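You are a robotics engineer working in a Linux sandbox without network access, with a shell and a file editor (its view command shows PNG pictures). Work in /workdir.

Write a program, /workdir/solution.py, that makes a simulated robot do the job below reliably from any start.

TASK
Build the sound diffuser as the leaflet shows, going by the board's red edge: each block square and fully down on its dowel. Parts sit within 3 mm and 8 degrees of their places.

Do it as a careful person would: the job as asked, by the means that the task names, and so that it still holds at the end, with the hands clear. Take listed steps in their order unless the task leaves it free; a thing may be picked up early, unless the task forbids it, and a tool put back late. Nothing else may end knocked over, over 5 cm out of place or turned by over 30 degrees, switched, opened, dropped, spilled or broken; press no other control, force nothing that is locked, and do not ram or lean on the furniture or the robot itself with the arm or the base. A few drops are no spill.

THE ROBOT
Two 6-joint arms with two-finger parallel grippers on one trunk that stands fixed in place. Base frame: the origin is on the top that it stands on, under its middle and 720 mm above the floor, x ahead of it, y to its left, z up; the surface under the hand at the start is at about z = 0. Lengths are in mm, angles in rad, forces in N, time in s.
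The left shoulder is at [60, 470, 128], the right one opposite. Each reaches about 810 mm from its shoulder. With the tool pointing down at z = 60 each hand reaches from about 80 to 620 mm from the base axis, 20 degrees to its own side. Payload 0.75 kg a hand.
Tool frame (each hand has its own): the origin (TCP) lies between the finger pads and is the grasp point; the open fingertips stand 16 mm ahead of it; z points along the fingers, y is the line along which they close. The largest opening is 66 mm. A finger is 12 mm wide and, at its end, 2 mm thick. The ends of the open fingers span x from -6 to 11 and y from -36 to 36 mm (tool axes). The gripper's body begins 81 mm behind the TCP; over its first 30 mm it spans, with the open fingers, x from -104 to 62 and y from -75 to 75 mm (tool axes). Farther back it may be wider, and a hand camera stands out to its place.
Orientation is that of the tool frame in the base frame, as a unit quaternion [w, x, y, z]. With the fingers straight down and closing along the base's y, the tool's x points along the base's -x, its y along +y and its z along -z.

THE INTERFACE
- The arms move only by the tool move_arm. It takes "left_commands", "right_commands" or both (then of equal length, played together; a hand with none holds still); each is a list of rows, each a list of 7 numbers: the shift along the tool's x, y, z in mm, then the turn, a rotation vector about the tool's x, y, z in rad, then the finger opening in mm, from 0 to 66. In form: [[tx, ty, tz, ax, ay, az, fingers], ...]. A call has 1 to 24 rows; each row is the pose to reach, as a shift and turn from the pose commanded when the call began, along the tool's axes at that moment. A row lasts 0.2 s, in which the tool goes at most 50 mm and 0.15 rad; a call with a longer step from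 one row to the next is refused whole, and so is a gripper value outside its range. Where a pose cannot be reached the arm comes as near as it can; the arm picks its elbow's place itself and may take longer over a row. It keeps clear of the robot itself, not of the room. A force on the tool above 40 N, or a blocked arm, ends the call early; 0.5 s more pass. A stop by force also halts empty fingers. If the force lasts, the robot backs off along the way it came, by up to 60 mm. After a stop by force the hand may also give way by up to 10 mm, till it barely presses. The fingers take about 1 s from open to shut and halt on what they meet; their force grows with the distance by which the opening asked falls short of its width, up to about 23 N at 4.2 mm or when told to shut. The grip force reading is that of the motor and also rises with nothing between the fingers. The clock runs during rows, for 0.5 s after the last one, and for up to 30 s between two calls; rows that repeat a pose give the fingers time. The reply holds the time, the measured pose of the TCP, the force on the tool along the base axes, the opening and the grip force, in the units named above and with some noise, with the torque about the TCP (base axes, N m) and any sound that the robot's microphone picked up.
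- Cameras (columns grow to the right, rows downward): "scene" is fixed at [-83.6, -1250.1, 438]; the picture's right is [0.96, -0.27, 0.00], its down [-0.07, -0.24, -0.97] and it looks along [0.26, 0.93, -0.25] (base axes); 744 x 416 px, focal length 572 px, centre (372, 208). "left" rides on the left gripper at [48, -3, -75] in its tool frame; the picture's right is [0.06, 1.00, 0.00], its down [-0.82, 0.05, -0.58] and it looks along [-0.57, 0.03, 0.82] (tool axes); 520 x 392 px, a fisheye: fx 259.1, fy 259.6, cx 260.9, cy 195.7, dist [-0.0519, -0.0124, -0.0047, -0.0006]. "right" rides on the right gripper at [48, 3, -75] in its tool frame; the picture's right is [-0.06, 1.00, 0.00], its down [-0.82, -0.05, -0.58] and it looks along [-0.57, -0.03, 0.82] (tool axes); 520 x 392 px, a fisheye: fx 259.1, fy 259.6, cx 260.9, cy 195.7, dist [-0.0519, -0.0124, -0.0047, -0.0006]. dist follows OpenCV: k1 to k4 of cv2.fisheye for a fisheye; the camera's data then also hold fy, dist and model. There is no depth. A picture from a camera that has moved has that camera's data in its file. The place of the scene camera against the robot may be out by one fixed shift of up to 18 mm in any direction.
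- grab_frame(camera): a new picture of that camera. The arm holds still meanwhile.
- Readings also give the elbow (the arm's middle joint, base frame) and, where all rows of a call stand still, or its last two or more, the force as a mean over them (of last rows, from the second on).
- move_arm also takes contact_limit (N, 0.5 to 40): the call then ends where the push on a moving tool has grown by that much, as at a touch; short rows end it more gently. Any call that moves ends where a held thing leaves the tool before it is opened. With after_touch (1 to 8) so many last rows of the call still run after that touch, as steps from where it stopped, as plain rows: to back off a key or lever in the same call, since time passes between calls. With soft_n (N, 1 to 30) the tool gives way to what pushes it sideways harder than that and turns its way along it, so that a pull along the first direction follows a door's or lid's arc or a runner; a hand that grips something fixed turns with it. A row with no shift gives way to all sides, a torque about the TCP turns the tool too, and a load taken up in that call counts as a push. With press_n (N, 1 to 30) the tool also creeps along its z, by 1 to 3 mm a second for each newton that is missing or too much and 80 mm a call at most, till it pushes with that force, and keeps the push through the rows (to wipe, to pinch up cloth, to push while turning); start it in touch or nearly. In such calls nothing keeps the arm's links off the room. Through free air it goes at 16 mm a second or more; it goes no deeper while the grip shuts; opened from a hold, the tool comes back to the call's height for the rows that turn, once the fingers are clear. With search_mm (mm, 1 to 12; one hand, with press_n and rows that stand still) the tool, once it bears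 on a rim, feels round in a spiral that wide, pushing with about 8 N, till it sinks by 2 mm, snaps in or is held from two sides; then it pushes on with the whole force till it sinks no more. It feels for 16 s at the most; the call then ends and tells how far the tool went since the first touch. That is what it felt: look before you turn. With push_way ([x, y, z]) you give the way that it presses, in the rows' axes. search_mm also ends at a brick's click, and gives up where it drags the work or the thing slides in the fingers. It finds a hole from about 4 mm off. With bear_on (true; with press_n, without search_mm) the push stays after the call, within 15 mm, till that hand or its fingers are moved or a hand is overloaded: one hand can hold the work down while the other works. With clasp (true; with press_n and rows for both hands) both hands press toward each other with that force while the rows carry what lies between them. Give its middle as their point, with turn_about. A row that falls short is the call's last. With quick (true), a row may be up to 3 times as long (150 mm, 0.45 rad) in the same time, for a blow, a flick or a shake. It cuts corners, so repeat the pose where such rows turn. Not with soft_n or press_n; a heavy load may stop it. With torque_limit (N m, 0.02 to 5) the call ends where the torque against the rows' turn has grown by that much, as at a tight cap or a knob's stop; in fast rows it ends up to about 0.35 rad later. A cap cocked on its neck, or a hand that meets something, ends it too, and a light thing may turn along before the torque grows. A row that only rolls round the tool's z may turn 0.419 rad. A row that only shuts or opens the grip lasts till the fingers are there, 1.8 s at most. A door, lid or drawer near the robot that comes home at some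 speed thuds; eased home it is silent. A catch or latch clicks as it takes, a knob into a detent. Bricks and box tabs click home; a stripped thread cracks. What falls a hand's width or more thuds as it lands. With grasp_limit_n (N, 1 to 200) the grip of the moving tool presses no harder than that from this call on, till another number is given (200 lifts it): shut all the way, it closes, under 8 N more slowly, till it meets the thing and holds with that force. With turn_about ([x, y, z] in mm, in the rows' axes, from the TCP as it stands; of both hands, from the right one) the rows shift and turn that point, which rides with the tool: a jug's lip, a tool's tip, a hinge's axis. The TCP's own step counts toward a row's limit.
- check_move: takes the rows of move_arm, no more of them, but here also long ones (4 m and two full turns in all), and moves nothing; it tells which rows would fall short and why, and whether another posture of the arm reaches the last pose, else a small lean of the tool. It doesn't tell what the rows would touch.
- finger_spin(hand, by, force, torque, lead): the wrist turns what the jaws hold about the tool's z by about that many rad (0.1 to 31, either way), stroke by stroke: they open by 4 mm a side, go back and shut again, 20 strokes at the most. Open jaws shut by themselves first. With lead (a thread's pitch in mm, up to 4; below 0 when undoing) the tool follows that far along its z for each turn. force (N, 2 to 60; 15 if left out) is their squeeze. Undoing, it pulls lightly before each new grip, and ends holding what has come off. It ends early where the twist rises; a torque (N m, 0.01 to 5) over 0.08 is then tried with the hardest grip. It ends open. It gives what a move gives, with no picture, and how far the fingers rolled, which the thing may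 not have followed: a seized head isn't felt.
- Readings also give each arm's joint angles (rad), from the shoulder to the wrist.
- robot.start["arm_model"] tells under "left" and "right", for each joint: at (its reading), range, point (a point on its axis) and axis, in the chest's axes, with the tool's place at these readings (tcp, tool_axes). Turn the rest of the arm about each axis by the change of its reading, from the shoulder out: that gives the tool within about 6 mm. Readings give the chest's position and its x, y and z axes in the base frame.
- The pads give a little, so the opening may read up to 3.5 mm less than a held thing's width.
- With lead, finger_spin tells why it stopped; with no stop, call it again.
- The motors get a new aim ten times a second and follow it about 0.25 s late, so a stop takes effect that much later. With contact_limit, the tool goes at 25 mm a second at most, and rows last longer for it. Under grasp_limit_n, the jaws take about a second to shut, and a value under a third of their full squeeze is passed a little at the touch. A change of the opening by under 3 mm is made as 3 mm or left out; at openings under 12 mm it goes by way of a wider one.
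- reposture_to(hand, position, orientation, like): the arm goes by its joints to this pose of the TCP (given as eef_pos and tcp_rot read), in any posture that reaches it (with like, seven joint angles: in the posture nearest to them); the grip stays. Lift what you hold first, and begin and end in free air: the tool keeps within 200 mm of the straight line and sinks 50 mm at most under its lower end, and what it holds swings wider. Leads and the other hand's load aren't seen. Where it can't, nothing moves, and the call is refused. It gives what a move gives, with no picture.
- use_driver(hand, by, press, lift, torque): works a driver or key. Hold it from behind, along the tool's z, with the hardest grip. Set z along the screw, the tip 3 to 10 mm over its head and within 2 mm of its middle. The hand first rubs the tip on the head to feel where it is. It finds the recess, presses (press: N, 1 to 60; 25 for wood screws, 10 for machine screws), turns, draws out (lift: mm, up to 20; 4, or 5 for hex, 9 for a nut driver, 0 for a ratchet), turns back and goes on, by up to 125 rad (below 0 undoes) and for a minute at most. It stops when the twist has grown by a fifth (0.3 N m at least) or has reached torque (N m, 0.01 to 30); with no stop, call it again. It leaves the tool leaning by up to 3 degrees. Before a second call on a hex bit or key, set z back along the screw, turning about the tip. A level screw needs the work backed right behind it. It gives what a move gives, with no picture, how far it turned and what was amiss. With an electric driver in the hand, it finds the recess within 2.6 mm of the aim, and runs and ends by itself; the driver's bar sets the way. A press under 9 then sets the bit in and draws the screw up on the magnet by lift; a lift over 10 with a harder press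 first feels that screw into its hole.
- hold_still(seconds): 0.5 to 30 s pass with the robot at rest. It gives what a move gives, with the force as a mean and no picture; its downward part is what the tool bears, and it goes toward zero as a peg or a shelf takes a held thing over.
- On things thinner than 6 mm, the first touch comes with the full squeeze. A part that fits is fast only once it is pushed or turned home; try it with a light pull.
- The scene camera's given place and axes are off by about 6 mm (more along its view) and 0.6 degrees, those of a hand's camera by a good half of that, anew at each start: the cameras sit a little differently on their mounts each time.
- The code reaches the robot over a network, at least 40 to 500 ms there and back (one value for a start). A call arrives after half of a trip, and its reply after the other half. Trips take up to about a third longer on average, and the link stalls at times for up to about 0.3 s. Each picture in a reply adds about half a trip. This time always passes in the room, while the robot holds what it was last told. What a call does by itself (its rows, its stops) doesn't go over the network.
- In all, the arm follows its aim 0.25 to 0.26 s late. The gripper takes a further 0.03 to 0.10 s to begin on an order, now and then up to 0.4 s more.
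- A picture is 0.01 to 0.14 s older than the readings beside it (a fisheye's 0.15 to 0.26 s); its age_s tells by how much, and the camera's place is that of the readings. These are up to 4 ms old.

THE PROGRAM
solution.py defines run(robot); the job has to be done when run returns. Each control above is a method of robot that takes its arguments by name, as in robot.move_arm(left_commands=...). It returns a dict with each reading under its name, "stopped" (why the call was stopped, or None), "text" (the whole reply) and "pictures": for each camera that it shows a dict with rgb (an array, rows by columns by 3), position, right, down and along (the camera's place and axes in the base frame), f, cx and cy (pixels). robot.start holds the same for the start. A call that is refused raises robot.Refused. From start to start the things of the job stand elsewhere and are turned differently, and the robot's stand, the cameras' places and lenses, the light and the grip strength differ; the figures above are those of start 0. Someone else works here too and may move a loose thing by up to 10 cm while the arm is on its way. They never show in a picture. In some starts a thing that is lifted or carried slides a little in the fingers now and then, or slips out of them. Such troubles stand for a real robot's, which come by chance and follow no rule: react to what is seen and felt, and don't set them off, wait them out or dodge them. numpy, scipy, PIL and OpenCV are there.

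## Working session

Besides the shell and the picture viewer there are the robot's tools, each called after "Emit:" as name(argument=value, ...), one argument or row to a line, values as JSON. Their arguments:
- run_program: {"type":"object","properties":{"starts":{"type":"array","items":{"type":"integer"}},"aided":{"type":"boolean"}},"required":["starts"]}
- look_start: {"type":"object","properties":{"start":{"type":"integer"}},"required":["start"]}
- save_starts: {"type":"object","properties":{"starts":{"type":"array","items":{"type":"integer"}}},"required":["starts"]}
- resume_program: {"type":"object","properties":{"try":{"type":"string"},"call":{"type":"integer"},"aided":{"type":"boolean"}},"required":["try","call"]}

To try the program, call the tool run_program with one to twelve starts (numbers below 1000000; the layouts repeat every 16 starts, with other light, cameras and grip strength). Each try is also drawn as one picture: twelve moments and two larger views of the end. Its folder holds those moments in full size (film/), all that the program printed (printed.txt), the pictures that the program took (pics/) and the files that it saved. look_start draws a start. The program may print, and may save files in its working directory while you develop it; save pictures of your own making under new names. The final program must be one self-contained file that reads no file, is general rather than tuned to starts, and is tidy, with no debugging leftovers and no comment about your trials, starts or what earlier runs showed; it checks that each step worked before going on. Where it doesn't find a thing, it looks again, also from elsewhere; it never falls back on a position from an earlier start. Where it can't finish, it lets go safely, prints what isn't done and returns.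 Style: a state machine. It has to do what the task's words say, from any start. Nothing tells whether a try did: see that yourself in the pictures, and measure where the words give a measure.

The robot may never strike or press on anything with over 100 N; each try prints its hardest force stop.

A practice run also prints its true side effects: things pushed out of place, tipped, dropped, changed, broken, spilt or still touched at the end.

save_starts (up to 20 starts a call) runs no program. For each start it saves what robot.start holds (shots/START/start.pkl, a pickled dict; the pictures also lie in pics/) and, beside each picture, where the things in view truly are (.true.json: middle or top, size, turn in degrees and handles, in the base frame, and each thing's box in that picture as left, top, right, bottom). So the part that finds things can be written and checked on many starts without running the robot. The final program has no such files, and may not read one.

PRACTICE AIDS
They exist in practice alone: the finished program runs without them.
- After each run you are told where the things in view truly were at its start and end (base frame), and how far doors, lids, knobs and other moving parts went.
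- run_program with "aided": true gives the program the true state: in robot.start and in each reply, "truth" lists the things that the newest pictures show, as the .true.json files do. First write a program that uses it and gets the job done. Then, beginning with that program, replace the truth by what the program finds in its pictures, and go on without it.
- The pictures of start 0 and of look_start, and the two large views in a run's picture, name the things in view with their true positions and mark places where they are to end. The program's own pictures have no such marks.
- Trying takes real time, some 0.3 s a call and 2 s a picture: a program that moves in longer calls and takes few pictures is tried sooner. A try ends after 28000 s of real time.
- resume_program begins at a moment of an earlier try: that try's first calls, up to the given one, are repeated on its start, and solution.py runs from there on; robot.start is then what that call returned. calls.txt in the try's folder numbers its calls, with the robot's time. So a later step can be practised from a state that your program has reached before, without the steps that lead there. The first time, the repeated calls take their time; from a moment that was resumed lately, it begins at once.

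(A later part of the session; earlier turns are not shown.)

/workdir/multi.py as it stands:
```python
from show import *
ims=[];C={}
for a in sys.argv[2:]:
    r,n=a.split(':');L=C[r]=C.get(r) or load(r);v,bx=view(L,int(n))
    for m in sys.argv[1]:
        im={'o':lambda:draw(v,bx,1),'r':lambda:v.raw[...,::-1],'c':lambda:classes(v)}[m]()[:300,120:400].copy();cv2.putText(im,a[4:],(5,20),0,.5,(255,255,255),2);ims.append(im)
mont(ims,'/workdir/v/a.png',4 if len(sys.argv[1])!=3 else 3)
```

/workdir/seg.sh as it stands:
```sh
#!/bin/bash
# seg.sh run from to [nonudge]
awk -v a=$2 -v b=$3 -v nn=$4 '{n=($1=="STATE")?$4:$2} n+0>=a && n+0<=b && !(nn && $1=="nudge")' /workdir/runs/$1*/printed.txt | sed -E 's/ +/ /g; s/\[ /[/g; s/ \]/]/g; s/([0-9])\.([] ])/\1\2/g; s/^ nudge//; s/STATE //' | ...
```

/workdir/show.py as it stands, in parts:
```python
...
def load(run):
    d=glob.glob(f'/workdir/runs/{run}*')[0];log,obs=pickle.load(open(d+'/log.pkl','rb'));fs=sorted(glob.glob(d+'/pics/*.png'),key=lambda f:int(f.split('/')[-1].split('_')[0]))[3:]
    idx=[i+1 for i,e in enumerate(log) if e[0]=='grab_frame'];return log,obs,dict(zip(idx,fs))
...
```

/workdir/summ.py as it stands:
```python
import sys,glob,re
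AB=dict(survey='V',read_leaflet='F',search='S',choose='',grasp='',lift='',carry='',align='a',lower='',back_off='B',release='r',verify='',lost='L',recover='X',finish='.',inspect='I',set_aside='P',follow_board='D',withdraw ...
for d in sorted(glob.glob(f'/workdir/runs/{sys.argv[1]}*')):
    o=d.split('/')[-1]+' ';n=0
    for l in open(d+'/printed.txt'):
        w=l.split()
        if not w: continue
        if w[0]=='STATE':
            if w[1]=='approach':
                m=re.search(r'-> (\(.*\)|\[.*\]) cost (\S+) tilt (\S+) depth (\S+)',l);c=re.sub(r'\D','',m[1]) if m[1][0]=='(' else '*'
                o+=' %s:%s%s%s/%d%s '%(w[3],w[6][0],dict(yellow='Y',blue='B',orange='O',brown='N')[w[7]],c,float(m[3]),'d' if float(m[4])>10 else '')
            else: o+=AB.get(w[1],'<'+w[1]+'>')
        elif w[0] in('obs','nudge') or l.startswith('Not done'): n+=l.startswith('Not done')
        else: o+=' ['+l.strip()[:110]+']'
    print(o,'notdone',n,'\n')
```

Emit:
run_program(
  starts=[40,42,46],
  aided=true,
)

```text
start 40: the program ran to its end; ended at 277 s after 157 calls; force stops 1, the hardest at 48 N; side effects: sd beige3 is still touched; picture: runs/021_start40/film.png
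truly, at the start (base frame, mm): diffuser block middle [267.0, 401.0, 15.0], turned 144.0 degrees; diffuser block middle [168.0, -307.0, 15.0], turned -92.0 degrees; diffuser block middle [179.0, -405.0, 15.0], turned -106.0 degrees; diffuser block middle [178.0, 234.0, 15.0], turned 115.0 degrees; diffuser block middle [312.0, -213.0, 28.0], turned -112.0 degrees; diffuser block middle [322.0, 218.0, 28.0], turned -126.0 degrees; diffuser block middle [173.0, 19.0, 28.0], turned 24.0 degrees; diffuser block middle [231.0, -237.0, 28.0], turned -67.0 degrees; diffuser block middle [354.0, -481.0, 28.0], turned 4.0 degrees; diffuser block middle [294.0, 128.0, 40.0], turned -147.0 degrees; diffuser block middle [315.0, 313.0, 40.0], turned -4.0 degrees; diffuser block middle [515.0, 318.0, 40.0], turned 172.0 degrees; diffuser block middle [310.0, -339.0, 40.0], turned 55.0 degrees; diffuser block middle [384.0, 139.0, 40.0], turned -107.0 degrees; diffuser block middle [396.0, -368.0, 53.0], turned 96.0 degrees; diffuser block middle [484.0, -235.0, 53.0], turned 129.0 degrees
truly, at the end (base frame, mm): diffuser block middle [323.0, 164.0, 15.0], turned -129.0 degrees; diffuser block middle [368.0, -130.0, 33.0], turned -90.0 degrees; diffuser block middle [188.0, -400.0, 15.0], turned -94.0 degrees; diffuser block middle [328.0, 30.0, 33.0], turned 90.0 degrees; diffuser block middle [312.0, -213.0, 28.0], turned -112.0 degrees; diffuser block middle [322.0, 218.0, 28.0], turned -126.0 degrees; diffuser block middle [173.0, 19.0, 28.0], turned 24.0 degrees; diffuser block middle [231.0, -237.0, 28.0], turned -67.0 degrees; diffuser block middle [354.0, -481.0, 28.0], turned 4.0 degrees; diffuser block middle [294.0, 128.0, 40.0], turned -146.0 degrees; diffuser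 block middle [315.0, 313.0, 40.0], turned -4.0 degrees; diffuser block middle [515.0, 318.0, 40.0], turned 172.0 degrees; diffuser block middle [107.0, -62.0, 40.0], turned 90.0 degrees; diffuser block middle [387.0, 137.0, 40.0], turned -110.0 degrees; diffuser block middle [396.0, -368.0, 53.0], turned 96.0 degrees; diffuser block middle [484.0, -235.0, 53.0], turned 129.0 degrees

start 42: the program ran to its end; ended at 1000 s after 566 calls; force stops 0; side effects: none; picture: runs/021_start42/film.png
truly, at the start (base frame, mm): diffuser block middle [123.0, 259.0, 15.0], turned 100.0 degrees; diffuser block middle [135.0, -193.0, 15.0], turned 98.0 degrees; diffuser block middle [295.0, -276.0, 15.0], turned 43.0 degrees; diffuser block middle [279.0, 254.0, 15.0], turned -119.0 degrees; diffuser block middle [328.0, -177.0, 28.0], turned -127.0 degrees; diffuser block middle [348.0, 244.0, 28.0], turned -80.0 degrees; diffuser block middle [186.0, 83.0, 28.0], turned 33.0 degrees; diffuser block middle [122.0, -87.0, 28.0], turned 104.0 degrees; diffuser block middle [287.0, -424.0, 28.0], turned 87.0 degrees; diffuser block middle [380.0, 181.0, 40.0], turned -100.0 degrees; diffuser block middle [267.0, 355.0, 40.0], turned -107.0 degrees; diffuser block middle [388.0, 328.0, 40.0], turned -8.0 degrees; diffuser block middle [421.0, -212.0, 40.0], turned -64.0 degrees; diffuser block middle [475.0, 161.0, 40.0], turned -90.0 degrees; diffuser block middle [494.0, -342.0, 53.0], turned -117.0 degrees; diffuser block middle [386.0, -294.0, 53.0], turned -84.0 degrees
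truly, at the end (base frame, mm): diffuser block middle [408.0, 0.0, 33.0], turned -1.0 degrees; diffuser block middle [328.0, -40.0, 33.0], turned 180.0 degrees; diffuser block middle [368.0, -80.0, 33.0], turned 0.0 degrees; diffuser block middle [328.0, 80.0, 33.0], turned -175.0 degrees; diffuser block middle [288.0, -80.0, 46.0], turned -180.0 degrees; diffuser block middle [328.0, 0.0, 46.0], turned -85.0 degrees; diffuser block middle [288.0, 80.0, 46.0], turned 90.0 degrees; diffuser block middle [408.0, -80.0, 46.0], turned 0.0 degrees; diffuser block middle [408.0, 80.0, 46.0], turned 180.0 degrees; diffuser block middle [370.0, 16.0, 64.0], turned -175.0 degrees; diffuser block middle [368.0, 80.0, 58.0], turned -90.0 degrees; diffuser block middle [408.0, -40.0, 58.0], turned -94.0 degrees; diffuser block middle [328.0, -80.0, 58.0], turned 90.0 degrees; diffuser block middle [288.0, 40.0, 58.0], turned 90.0 degrees; diffuser block middle [494.0, -342.0, 53.0], turned -117.0 degrees; diffuser block middle [386.0, -294.0, 53.0], turned -84.0 degrees

start 46: the program ran to its end; ended at 394 s after 184 calls; force stops 0; side effects: sd beige1 is still touched; picture: runs/021_start46/film.png
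truly, at the start (base frame, mm): diffuser block middle [219.0, 324.0, 15.0], turned 139.0 degrees; diffuser block middle [295.0, -286.0, 15.0], turned -60.0 degrees; diffuser block middle [194.0, -310.0, 15.0], turned 175.0 degrees; diffuser block middle [364.0, 179.0, 15.0], turned -122.0 degrees; diffuser block middle [189.0, -62.0, 28.0], turned -138.0 degrees; diffuser block middle [359.0, 274.0, 28.0], turned 8.0 degrees; diffuser block middle [169.0, 157.0, 28.0], turned -177.0 degrees; diffuser block middle [290.0, -176.0, 28.0], turned 47.0 degrees; diffuser block middle [464.0, -237.0, 28.0], turned 8.0 degrees; diffuser block middle [301.0, 164.0, 40.0], turned -99.0 degrees; diffuser block middle [292.0, 343.0, 40.0], turned 84.0 degrees; diffuser block middle [561.0, 259.0, 40.0], turned -31.0 degrees; diffuser block middle [376.0, -278.0, 40.0], turned -75.0 degrees; diffuser block middle [434.0, 213.0, 40.0], turned -89.0 degrees; diffuser block middle [348.0, -409.0, 53.0], turned -79.0 degrees; diffuser block middle [394.0, -218.0, 53.0], turned 95.0 degrees
truly, at the end (base frame, mm): diffuser block middle [117.0, -132.0, 132.0], turned -40.0 degrees; diffuser block middle [295.0, -286.0, 15.0], turned -60.0 degrees; diffuser block middle [368.0, -80.0, 33.0], turned -179.0 degrees; diffuser block middle [364.0, 179.0, 15.0], turned -122.0 degrees; diffuser block middle [189.0, -62.0, 28.0], turned -138.0 degrees; diffuser block middle [359.0, 274.0, 28.0], turned 8.0 degrees; diffuser block middle [169.0, 157.0, 28.0], turned -177.0 degrees; diffuser block middle [290.0, -176.0, 28.0], turned 47.0 degrees; diffuser block middle [464.0, -237.0, 28.0], turned 8.0 degrees; diffuser block middle [301.0, 164.0, 40.0], turned -99.0 degrees; diffuser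 block middle [292.0, 343.0, 40.0], turned 84.0 degrees; diffuser block middle [561.0, 259.0, 40.0], turned -31.0 degrees; diffuser block middle [376.0, -278.0, 40.0], turned -75.0 degrees; diffuser block middle [434.0, 213.0, 40.0], turned -89.0 degrees; diffuser block middle [348.0, -409.0, 53.0], turned -79.0 degrees; diffuser block middle [394.0, -218.0, 53.0], turned 95.0 degrees
```

```bash
cd /workdir && python summ.py 021
```

```text
021_start40 VF 62:rY24/-12 ar 82:lY10/0  [DROP [313. 154. 108.]]LS [REDISC 4 yellow [327. 164.  15.] z[0. 0. 1.]] 106:lY10/0 ar 125:rO*/-12d ar 142:rY*/-14 P [Giving up: there is no place to put a block down.]P [Giving up: there is no place to put a block down.]W [!! 157 stopped stopped in row 3 (right hand): the force on the tool passed its limit at 48 N (the readings are] [END t 276.9 calls 157 placed 2 cpu 29] [SEAT [0.1 0.  0.  0.5]] notdone 16 

021_start42 VF 62:lY10/0 ar 80:rY13/0  [DROP [315. -52.  65.]]LS [REDISC 4 yellow [309. -49.  40.] z[-0.5 -0.   0.9]] 104:rY*/0 ar 124:rY13/0 ar 142:rY24/0 aar 163:lY32/-12 ar 184:rB04/-12d  [DROP [ 288. -344.   91.]]LS [REDISC 4 blue [ 288. -343.   28.] z[0. 0. 1.]] 210:rB04/0d aaBar 241:lB00/0d aaBaBar 278:rB34/0d aar 303:rB12/10d  [DROP [328.  -0. 110.]]LS [REDISC 4 blue [329.   0.  45.] z[-0.  0.  1.]] 325:lB*/0d ar 342:lB30/0d ar 359:lB12/10d aar 381:lO20/0d aaar 408:lO01/0d  [DROP [310. 101. 128.]]LS [REDISC 4 orange none] [REDISC 4 orange [249. 171.  19.] z[0.5 0.9 0. ]] 431:lO*/50 ar 451:rO14/-12d aaar 480:rO33/10d aaar 511:lO01/0d aaar 540:lO22/10d  [DROP [374.  59. 147.]]LS [REDISC 4 orange [371.  17.  64.] z[ 0.1  0.9 -0.5]] [Giving up: the next block cannot be brought to its place.]W [END t 999.5 calls 566 placed 13 cpu 80] [SEAT [0.7 0.3 0.2 5.4]] notdone 5 

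021_start46 VF 62:rY24/0 ar 81:lY10/0  [DROP [280. 194. 108.]]LS [REDISC 4 yellow [169. 283.  19.] z[ 0.8  0.6 -0. ]] 105:lY*/-125d ar 125:lY*/55  [!! 137 left hand out of reach, approached as far as the arm can row 14 (row 14: the arm would meet the robot's]X [!! 140 left hand out of reach, approached as far as the arm can row 3 (row 3: the arm would meet the robot's b]X [!! 143 left hand out of reach, approached as far as the arm can row 3 (row 3: the arm would meet the robot's b]X [!! 146 left hand out of reach, approached as far as the arm can row 4 (row 4: the arm would meet the robot's b]X [!! 149 left hand out of reach, approached as far as the arm can row 3 (row 3: the arm would meet the robot's b]X [!! 152 left hand out of reach, approached as far as the arm can row 3 (row 3: the arm would meet the robot's b]X [!! 155 left hand out of reach, approached as far as the arm can row 3 (row 3: the arm would meet the robot's b]X [!! 158 left hand out of reach, approached as far as the arm can row 3 (row 3: the arm would meet the robot's b]X [!! 161 left hand out of reach, approached as far as the arm can row 3 (row 3: the arm would meet the robot's b]X [!! 164 left hand out of reach, approached as far as the arm can row 4 (row 4: the arm would meet the robot's b]X [!! 167 left hand out of reach, approached as far as the arm can row 4 (row 4: the arm would meet the robot's b]X [!! 170 left hand out of reach, approached as far as the arm can row 4 (row 4: the arm would meet the robot's b]X [!! 173 left hand out of reach, approached as far as the arm can row 4 (row 4: the arm would meet the robot's b]X [!! 176 left hand out of reach, approached as far as the arm can row 4 (row 4: the arm would meet the robot's b]X [!! 179 left hand out of reach, approached as far as the arm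 can row 4 (row 4: the arm would meet the robot's b]X [!! 182 left hand out of reach, approached as far as the arm can row 4 (row 4: the arm would meet the robot's b]X [Giving up: the arm keeps being stopped.]P [!! 183 left hand out of reach, approached as far as the arm can row 3 (row 3: the arm would meet the robot's b]X [Giving up: the arm keeps being stopped.]W [!! 184 left hand out of reach, approached as far as the arm can row 2 (row 2: the arm would meet the robot's b] [END t 393.8 calls 184 placed 1 cpu 50] [SEAT [0.2 0.  0.  1.1]] notdone 17 
```

```bash
cd /workdir && ./seg.sh 021_start40 82 160 | cut -c1-150; python multi.py ro 021_start40:111 021_start40:117 021_start40:125 021_start40:147 021_start40:152 021_start42:565
```

```text
 obs 82 all 0.84 board 0.75 block 0.95/58 seating [0.2 -0.6 0.7 0.1] bd [350.6 -50.4 -0.3]
choose call 82 t 147.5 
approach call 82 t 147.5 left yellow at [272 403.2 -0] -> (1, 0) cost 3.0 tilt 0 depth 6
 obs 85 all 0.88 board 0.00 block 0.89/63 at [272.4 403 -0] bd [350.5 -50.4 -0.3]
 obs 87 all 0.91 board 0.00 block 0.96/84 at [272.5 402.8 -0] bd [350.5 -50.4 -0.3]
grasp call 87 t 155.2 
 89 s 24.0 was [-1.6 -0.2 3.1] now [-0.6 -0.6 -0.6 0.1 0.1 0.2] dq [-1 15 2 1 -17 0] bias [-0 3 1 1 2 -1] F [-1 -1 2]
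lift call 90 t 160.4 
 obs 92 all 0.95 board 0.00 block 0.99/72 inhand [0 0.2 -1.4 0.1 0.4 -0.1] err [-56.6 373 14.2 -0 -0.1 54] bd [350.5 -50.4 -0.3]
lost call 96 t 171.9 
choose call 98 t 176.0 
search call 98 t 176.0 
choose call 106 t 192.6 
approach call 106 t 192.6 left yellow at [181.1 236.1 -0] -> (1, 0) cost 2.9 tilt 0 depth 6
 obs 108 all 0.81 board 0.73 block 0.97/63 at [181.5 236.4 -0] bd [350.7 -50 -0.3]
 obs 110 all 0.80 board 0.70 block 0.98/84 at [181.6 236 -0] bd [350.7 -50.1 -0.3]
grasp call 110 t 202.5 
 112 s 24.0 was [0.4 0.6 2.5] now [0.5 0.6 -0.4 0.4 0.3 -0] dq [0 8 3 0 -11 -5] bias [4 2 -2 -2 5 8] F [2 -1 2]
lift call 113 t 207.7 
 obs 115 all 0.82 board 0.74 block 0.90/69 inhand [-0.2 0.4 -0.9 0 -0.1 -0] err [-148.7 205.9 14 0.1 -0 25.6] bd [350.7 -50 -0.3]
carry call 115 t 209.5 
align call 116 t 214.7 
 obs 117 all 0.89 board 0.84 block 0.87/69 inhand [-0.2 0.5 -1.1 0.1 0 -0] err [-1.3 -2.3 28 -0.4 -0.1 -0.2] bd [350.6 -50 -0.3]
 118 s 35.3 was [-1.3 -2.3 10.5] now [0.1 -1.2 0.4 -0.5 -0.2 0.1] dq [3 7 23 0 -32 -1] bias [-1 -4 3 0 -4 -0] F [-0 -1 2]
 119 s 35.3 was [0.1 -1.2 0.4] now [-0.6 0.8 -2 -0.2 -0 0.1] dq [1 -0 8 1 -2 0] bias [-2 -4 7 1 -6 -1] F [1 -3 1]
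 120 s 35.3 was [-0.6 0.8 -2] now [0.4 -0.4 -0.2 0.3 0.3 -0] dq [1 13 -29 -0 26 3] bias [-1 -3 5 0 -6 0] F [-6 8 -0]
lower call 120 t 218.5 
 121 z 26.3 was [0.4 -0.4 8.8] now [-0.1 -0.1 -0 -0 0.1 0] dq [-0 2 27 -0 -35 -1] bias [-1 -2 3 0 -5 -0] F [2 -3 2]
 122 z 17.3 was [0 0 9] now [0.2 0.1 1.1 0.5 0.4 0] dq [0 17 -4 -0 -3 0] bias [-1 -2 2 0 -2 -0] F [-5 8 0]
release call 122 t 221.1 
verify call 124 t 224.4 
 obs 125 all 0.92 board 0.84 block 0.98/63 seating [0.2 -1 0.4 0.2] bd [350.5 -49.9 -0.3]
choose call 125 t 224.4 
approach call 125 t 224.4 right orange at [310.5 -339 0] -> [110 -60 0] cost 1.8 tilt -12 depth 15
 obs 128 all 0.93 board 0.82 block 0.97/62 at [310.8 -339.2 0] bd [350.6 -49.9 -0.3]
 obs 130 all 0.91 board 0.74 block 0.94/82 at [310.8 -339.2 0] bd [350.6 -49.9 -0.3]
grasp call 130 t 234.2 
 132 s 65.0 was [0 -0.2 3.2] now [0.3 0.1 -0.4 -0.1 0.6 -0.3] dq [0 13 -0 1 -5 1] bias [1 5 -2 1 2 0] F [-3 -2 1]
lift call 133 t 239.1 
 obs 135 all 0.94 board 0.74 block 0.92/65 inhand [-0.2 0 -0.4 -0.2 -0.1 0.1] err [200.9 -279.5 32 -0.1 -0.1 -35.5] bd [350.6 -49.8 -0.3]
carry call 135 t 240.9 
align call 136 t 246.4 
 obs 137 all 0.78 board 0.74 block 0.94/65 inhand [-0.2 0.1 -0.3 -0.2 -0.1 0.1] err [0.4 -0.4 26.9 -0 0.2 0.1] bd [350.6 -49.9 -0.3]
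 138 s 17.5 was [0.4 -0.4 9.4] now [0.3 0.4 1.4 -0.6 0.3 -0.1] dq [1 20 -1 0 -9 3] bias [-0 -2 0 0 0 2] F [-0 -3 -0]
lower call 138 t 247.8 
 139 z 8.5 was [0.3 0.4 10.4] now [0.1 -0.4 -1.6 -0.1 0.2 0] dq [-0 7 32 3 -47 -13] bias [-1 1 -1 1 1 1] F [-0 0 2]
 140 z -0.5 was [0 0 7.4] now [0 -0.2 0.7 -0.6 0.3 0.2] dq [-0 16 1 1 -8 -5] bias [-1 -0 -0 1 1 -1] F [-1 -3 0]
release call 140 t 250.3 
choose call 142 t 253.9 
approach call 142 t 253.9 right yellow at [179.4 -405.7 -0] -> [119 80 0] cost 8.9 tilt -14 depth 6
 obs 144 all 0.94 board 0.75 block 0.98/48 at [179.8 -405.1 -0] bd [350.6 -49.9 -0.3]
 obs 146 all 0.96 board 0.00 block 0.98/62 at [179.8 -404.7 -0] bd [350.6 -49.9 -0.3]
grasp call 146 t 261.3 
 148 s 24.0 was [-1.4 -0 3.2] now [-1.4 0.1 -0 -0.5 0.4 0] dq [1 17 1 -0 -12 1] bias [3 4 3 -1 3 4] F [-1 -0 1]
lift call 149 t 266.4 
 obs 151 all 0.94 board 0.00 block 0.93/101 inhand [7.4 0.3 -1.2 0.4 -50.5 -0.6] err [75.6 -476.5 36.5 65.9 16.6 -137.3] bd [350.6 -49.9 -0.3]
set_aside call 151 t 268.2 
set_aside call 151 t 268.2 
withdraw call 151 t 268.2 
 152 z 47.8 was [0 0 8] now [-1.4 -0.5 -0.8 0.4 -0.9 -0] dq [1 6 29 -0 -52 3] bias [4 2 2 -1 -0 2] F [0 1 1]
 153 z 38.9 was [0 0 8] now [-0.3 -0.4 1.3 -0 -0 -0] dq [-1 19 13 -1 -33 -0] bias [3 2 0 -1 6 1] F [0 2 12]
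 154 z 32.2 was [0 0 8] now [5.2 3.5 3.3 0.7 -1 -0.1] dq [0 20 0 3 -42 -1] bias [3 -0 -7 1 6 1] F [2 2 12]
 155 z 27.5 was [0 0 8] now [-1.4 -1.4 -2.2 -0.7 0.9 0.1] dq [1 45 12 -4 -37 2] bias [4 4 -5 -1 5 1] F [1 -1 4]
 156 z 17.3 was [0 0 8] now [0.4 -0.1 0.9 0.2 -0.3 -0] dq [-2 22 13 -0 -41 -1] bias [3 2 -6 -1 7 -0] F [2 0 14]
 !! 157 stopped stopped in row 3 (right hand): the force on the tool passed its limit at 48 N (the readings are from after the stop); the commanded poTraceback (most recent call last):
  File "/workdir/multi.py", line 4, in <module>
    r,n=a.split(':');L=C[r]=C.get(r) or load(r);v,bx=view(L,int(n))
                                                     ~~~~^^^^^^^^^^
  File "/workdir/show.py", line 6, in view
    log,obs,fs=L;h,T,white,width,bx=obs[n];a=Arm(None,h);a.white=white;a.width=width
                                    ~~~^^^
KeyError: 111
```

View /workdir/v/a.png

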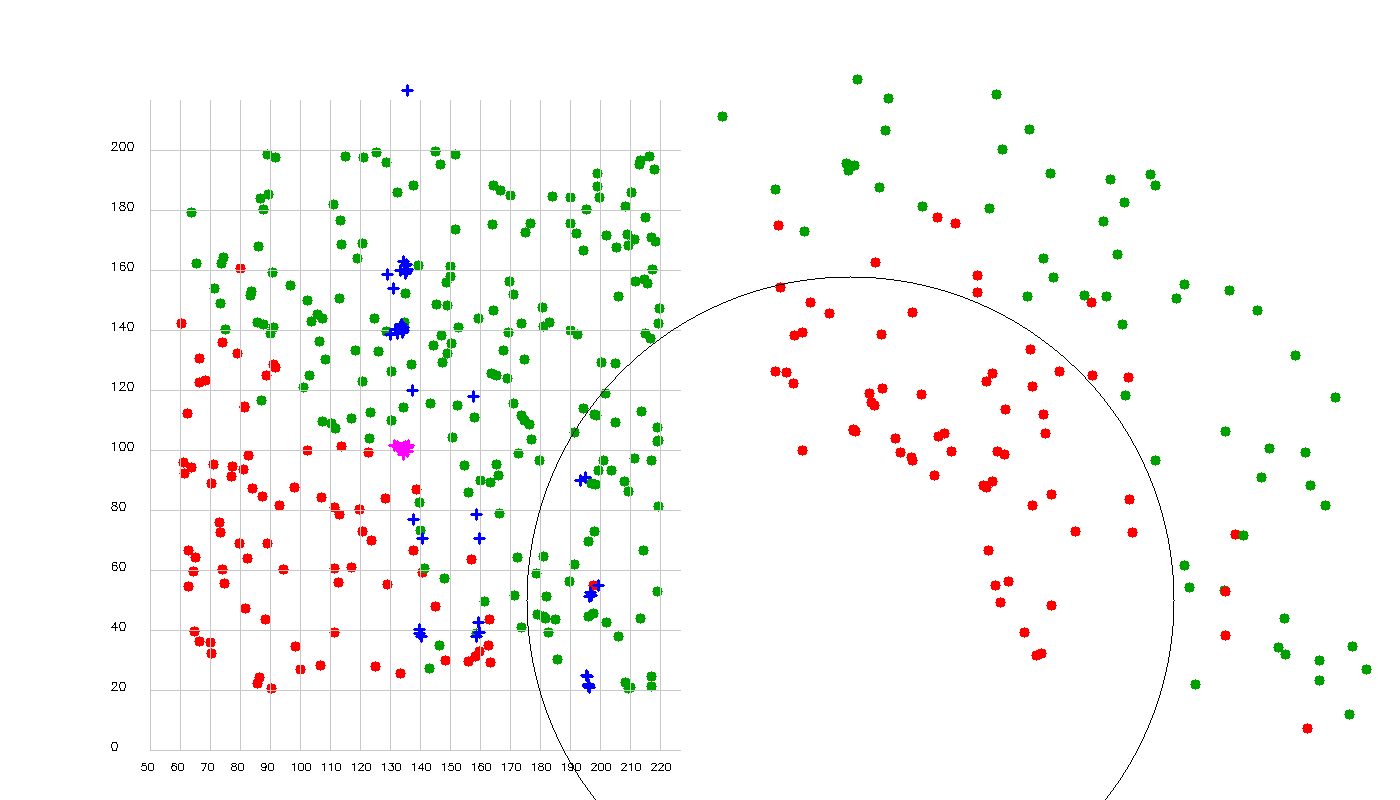

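```bash
cd /workdir && sed -i 's/v,bx=view(L,int(n))/v,bx=view(L,min(L[1],key=lambda k:abs(k-int(n))))/' multi.py && python multi.py o 021_start40:146 021_start40:151 021_start42:560 021_start42:564 021_start46:109 021_start42:435; python - <<'E'
import pickle
L=pickle.load(open('/workdir/runs/021_start40/log.pkl','rb'))[0]
print([(i+1,L[i][2].get('right_grip_width')) for i in range(146,157)])
E
```

```text
[(147, 66.0), (148, 66.0), (149, 52.6), (150, 52.8), (151, None), (152, 52.8), (153, 52.8), (154, 52.4), (155, 52.0), (156, 51.0), (157, 50.8)]
```

View /workdir/v/a.png

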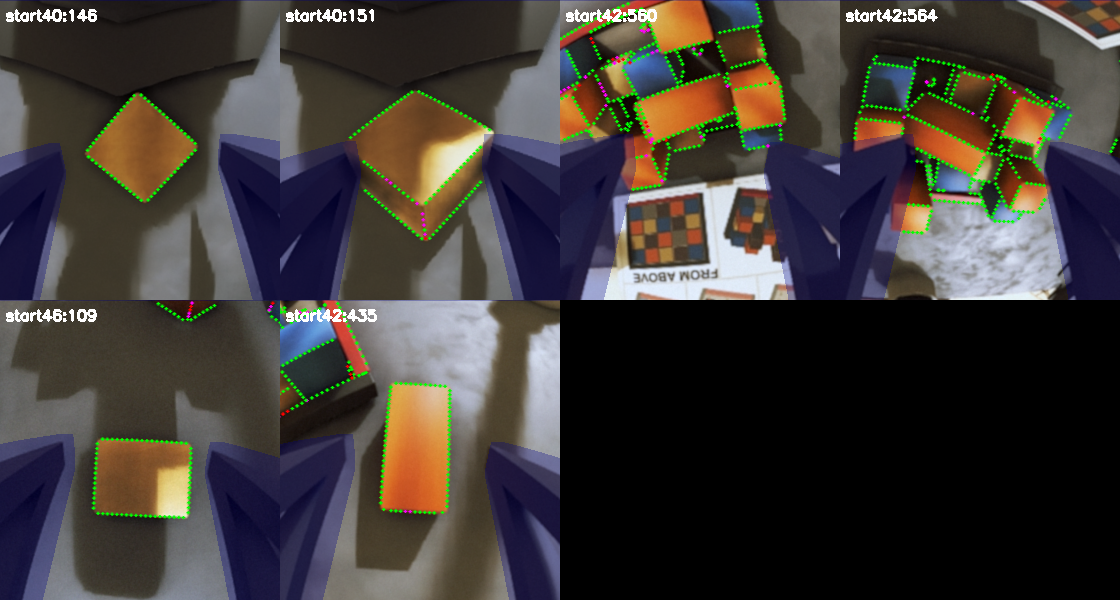

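```bash
cd /workdir && ls && wc -l src/*.py && cat build.sh && cat src/1_geometry.py src/2_frames.py
```

```text
bo.py
body.py
build.sh
cal1.pkl
cal2.pkl
cal3.pkl
collect.py
dev_drop.py
dev_tail.py
ed.py
exp_head.py
geo.py
kin.py
lab.py
lab1.npy
lab1.pkl
lab2.npy
lab3.npy
leaf.pkl
leaf2.pkl
mont.py
multi.py
pics
replay.py
runs
scat.py
seg.sh
shots
show.py
solution.py
src
src_v1
src_v2
src_v3
start0
stats.py
summ.py
sysid.py
t1.py
t10.py
t11.py
t12.py
t13.py
t14.py
t15.py
t16.py
t17.py
t18.py
t19.py
t2.py
t20.py
t21.py
t22.py
t23.py
t24.py
t25.py
t26.py
t27.py
t28.py
t29.py
t3.py
t30.py
t31.py
t32.py
t33.py
t34.py
t35.py
t36.py
t37.py
t38.py
t39.py
t4.py
t40.py
t41.py
t5.py
t6.py
t7.py
t8.py
t9.py
train.py
v
vis.py
  113 src/1_geometry.py
  155 src/2_frames.py
   16 src/3_palette.py
  283 src/4_view.py
  186 src/5_arm.py
  207 src/6_finding.py
  249 src/7_scene.py
  222 src/8_planning.py
  366 src/9_states.py
 1797 total
#!/bin/bash
cd /workdir; cat src/[1-9]*.py > solution.py
if [ "$1" != final ]; then echo "STATE_NAMES='survey read_leaflet search choose approach grasp lift carry align lower back_off release verify lost recover inspect follow_board set_aside withdraw'.split()" >> solution.py; cat dev_tail.py $1 >> solution.py; fi
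python -c "import solution"
"""Builds the sound diffuser that the leaflet shows.

The hand cameras find the board, the leaflet and the blocks. Every picture also refines
the arms' calibration, so that a held block can be steered onto its dowel by sight.
Lengths are in mm and angles in rad.
"""
import itertools
from collections import Counter, namedtuple

import cv2
import numpy as np
from scipy.optimize import linear_sum_assignment, minimize
from scipy.spatial.transform import Rotation

DEG = np.pi / 180


# ---------------------------------------------------------------- geometry

def rot(vector):
    return cv2.Rodrigues(np.asarray(vector, float))[0]


def rot_vector(R):
    return Rotation.from_matrix(R).as_rotvec()


def rot_y(angle):
    c, s = np.cos(angle), np.sin(angle)
    return np.array([[c, 0, s], [0, 1, 0], [-s, 0, c]])


def rot_z(angle):
    c, s = np.cos(angle), np.sin(angle)
    return np.array([[c, -s, 0], [s, c, 0], [0, 0, 1]])


def pose(position=(0, 0, 0), R=None):
    T = np.eye(4)
    T[:3, 3] = position
    if R is not None:
        T[:3, :3] = R
    return T


def inverse(T):
    return pose(-T[:3, :3].T @ T[:3, 3], T[:3, :3].T)


def apply(T, points):
    return points @ T[:3, :3].T + T[:3, 3]


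def raised(T, height):
    return pose((0, 0, height)) @ T


def skew(direction):
    """The angle about z from the nearest of the x and y axes to this direction."""
    return (np.arctan2(direction[1], direction[0]) + np.pi / 4) % (np.pi / 2) - np.pi / 4


def grid(*axes):
    """All combinations of the given values, one in each row."""
    return np.stack(np.meshgrid(*axes, indexing="ij"), -1).reshape(-1, len(axes)).astype(float)


def climb(score, steps):
    """The best point of score near zero, and its value; steps are the first strides."""
    simplex = np.r_[np.zeros((1, len(steps))), np.eye(len(steps))]
    best = minimize(lambda x: -score(x * steps), simplex[0], method="Nelder-Mead",
                    options=dict(initial_simplex=simplex, xatol=0.05, fatol=1, maxfev=250))
    return best.x * steps, -best.fun


# ---------------------------------------------------------------- kinematics

UPPER_ARM = np.array([59.55, 0, 300])
FOREARM, HAND_LENGTH = 300, 199.74
JOINT_LOW = np.array([-2.9, -1.7, 0.55, -1.5, 0.35, -2.85])
JOINT_HIGH = np.array([2.9, 1.15, 2.95, 1.5, 2.12, 2.85])


def forward(q):
    """The tool's pose from the shoulder, and a point and the axis of each joint."""
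    waist = rot_z(q[0])
    upper = waist @ rot_y(q[1])
    fore = upper @ rot_y(q[2]) @ rot_z(q[3])
    hand = fore @ rot_y(q[4]) @ rot_z(q[5])
    elbow = upper @ UPPER_ARM
    wrist = elbow + FOREARM * fore[:, 2]
    points = np.array([0 * elbow, 0 * elbow, elbow, wrist, wrist, wrist])
    axes = np.array([waist[:, 2], waist[:, 1], waist[:, 1], fore[:, 2], fore[:, 1], hand[:, 2]])
    return pose(wrist + HAND_LENGTH * hand[:, 2], hand), points, axes


def backward(T):
    """The joint angles for a tool pose given from the shoulder; stretched out if too far."""
    wrist = T[:3, 3] - HAND_LENGTH * T[:3, 2]
    upper, kink = np.linalg.norm(UPPER_ARM), np.arctan2(UPPER_ARM[0], UPPER_ARM[2])
    cosine = np.clip((wrist @ wrist - upper ** 2 - FOREARM ** 2) / (2 * upper * FOREARM), -1, 1)
    bend = np.arccos(cosine)
    waist = np.arctan2(wrist[1], wrist[0])
    shoulder = (np.arctan2(np.hypot(wrist[0], wrist[1]), wrist[2]) - kink
                - np.arctan2(FOREARM * np.sin(bend), upper + FOREARM * cosine))
    M = (rot_z(waist) @ rot_y(shoulder + bend + kink)).T @ T[:3, :3]
    return np.array([waist, shoulder, bend + kink, np.arctan2(M[1, 2], M[0, 2]),
                     np.arccos(np.clip(M[2, 2], -1, 1)), np.arctan2(M[2, 1], -M[2, 0])])


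def tool_pose(position, heading, tilt=0.0):
    """Fingers down and leaning by tilt toward heading; the camera is on the other side."""
    return pose(position, rot_z(heading) @ rot_y(np.pi - tilt))


# ---------------------------------------------------------------- the parts

YELLOW, BLUE, ORANGE, BROWN, RED, FLOOR, GREY, DOWEL, PAPER = range(9)
LOOKS_LIKE = np.array([YELLOW, BLUE, ORANGE, BROWN, RED, FLOOR, GREY, YELLOW, GREY])
NAMES = {YELLOW: "yellow", BLUE: "blue", ORANGE: "orange", BROWN: "brown"}
HEIGHTS = {YELLOW: 30, BLUE: 55, ORANGE: 80, BROWN: 105}
SIDE, PITCH = 38, 40
CELLS = list(itertools.product(range(4), range(5)))  # rows from the red edge, columns from the left
FLOOR_TOP, RIM_TOP, RIM_WIDTH, INNER_X, INNER_Y = 17.8, 25.2, 11.5, 81.35, 101.1
DOWEL_LENGTH, DOWEL_RADIUS = 15.5, 3.85

Box = namedtuple("Box", "kind frame centre half")


def adjoint(T):
    """Takes a small shift and turn from the axes of T to those that T is given in."""
    A = np.zeros((6, 6))
    A[:3, :3] = A[3:, 3:] = T[:3, :3]
    A[:3, 3:] = np.cross(T[:3, 3], T[:3, :3].T).T
    return A


class Frame:
    """A pose that rides on a parent frame and is refined from pictures."""

    UNITS = [1, 1, 1, DEG, DEG, DEG]

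    def __init__(self, local, parent=None):
        self.local, self.parent = local, parent

    def relative(self, q):
        return self.local

    def world(self, q=None):
        """The pose on the table; q stands in for the present joint readings."""
        T = self.relative(q)
        return T if self.parent is None else self.parent.world(q) @ T

    def adjust(self, local, change):
        self.local = local @ pose(change[:3], rot(change[3:]))

    def twists(self, q):
        """How each of the six adjustments moves what rides on this frame."""
        return adjoint(self.world(q))


class Joints(Frame):
    """The six joints of an arm; local holds what their readings are off by."""

    UNITS = [DEG] * 6

    def __init__(self, parent):
        super().__init__(np.zeros(6), parent)
        self.read = np.zeros(6)

    def angles(self, q):
        return (self.read if q is None else q) + self.local

    def relative(self, q):
        return forward(self.angles(q))[0]

    def adjust(self, local, change):
        self.local = local + change

    def twists(self, q):
        _, points, axes = forward(self.angles(q))
        return adjoint(self.parent.world()) @ np.c_[np.cross(points, axes), axes].T


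class Block(Frame):
    """A block; its origin is the mouth of its hole."""

    def __init__(self, kind, local):
        super().__init__(local)
        self.kind, self.height, self.cell = kind, HEIGHTS[kind], None
        self.box = Box(kind, self, (0, 0, self.height / 2), (SIDE / 2, SIDE / 2, self.height / 2))

    def middle(self, q=None):
        return apply(self.world(q), np.array(self.box.centre))

    def centred(self, middle, R):
        """The pose that has the block's middle at this point."""
        return pose(middle, R) @ pose((0, 0, -self.height / 2))

    def stands(self):
        """Whether it is upright on the table."""
        T = self.world()
        return T[2, 2] > np.cos(10 * DEG) and abs(T[2, 3]) < 9


class Board(Frame):
    """The board; its origin is under its middle and x points away from the red edge."""

    def boxes(self, cells):
        x, y, z = INNER_X + RIM_WIDTH / 2, INNER_Y + RIM_WIDTH / 2, RIM_TOP / 2
        boxes = [Box(FLOOR, self, (0, 0, FLOOR_TOP / 2), (INNER_X, INNER_Y, FLOOR_TOP / 2))]
        for sign, kind in ((-1, RED), (1, GREY)):
            boxes.append(Box(kind, self, (sign * x, 0, z), (RIM_WIDTH / 2, INNER_Y, z)))
            boxes.append(Box(GREY, self, (0, sign * y, z), (INNER_X + RIM_WIDTH, RIM_WIDTH / 2, z)))
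        for cell in cells:
            boxes.append(Box(DOWEL, self, raised(self.seat(cell), DOWEL_LENGTH / 2)[:3, 3],
                             (DOWEL_RADIUS, DOWEL_RADIUS, DOWEL_LENGTH / 2)))
        return boxes

    @staticmethod
    def seat(cell):
        return pose(((cell[0] - 1.5) * PITCH, (2 - cell[1]) * PITCH, FLOOR_TOP))


class Leaflet(Frame):
    """The leaning sheet, from its foot under the plan; x runs up the paper."""

    LEAN, PLAN_MIDDLE, PLAN_SCALE = 57 * DEG, np.array([72.5, 0, 0]), 0.558

    def box(self):
        return Box(PAPER, self, (163, 125, -4), (163, 211, 4))

    @classmethod
    def printed(cls, points):
        """Where the plan shows these points of the board."""
        return points * [cls.PLAN_SCALE, cls.PLAN_SCALE, 0] + cls.PLAN_MIDDLE


class Solids:
    """Boxes at their present places, as arrays."""

    def __init__(self, boxes, q=None):
        poses = {frame: frame.world(q) for frame in {box.frame for box in boxes}}
        T = np.array([poses[box.frame] for box in boxes])
        self.R = T[:, :3, :3]
        self.centre = T[:, :3, 3] + np.einsum("bij,bj->bi", self.R, [box.centre for box in boxes])
        self.half = np.array([box.half for box in boxes], float)
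        self.kind = np.array([box.kind for box in boxes])

    def points(self, index, unit):
        """Points on the indexed boxes, from coordinates that run from -1 to 1."""
        return np.einsum("nij,nj->ni", self.R[index], unit * self.half[index]) + self.centre[index]

    def cast(self, origin, rays):
        """The kind of box that each ray meets first, and how far off. Dowels don't count."""
        solid = self.kind != DOWEL
        start = np.einsum("bi,bij->bj", origin - self.centre[solid], self.R[solid])[:, None]
        slowness = 1 / (rays @ self.R[solid] + 1e-12)
        middle, width = -start * slowness, self.half[solid, None] * np.abs(slowness)
        near, far = (middle - width).max(2), (middle + width).min(2)
        near[(near > far) | (near < 0)] = np.inf
        depth = near.min(0)
        return np.where(np.isfinite(depth), self.kind[solid][near.argmin(0)], GREY), depth

    def gaps(self, points):
        """The least distance from the points to each box; below zero inside."""
        out = np.abs((points - self.centre[:, None]) @ self.R) - self.half[:, None]
        return (np.linalg.norm(np.maximum(out, 0), axis=2) + np.minimum(out.max(2), 0)).min(1)
```

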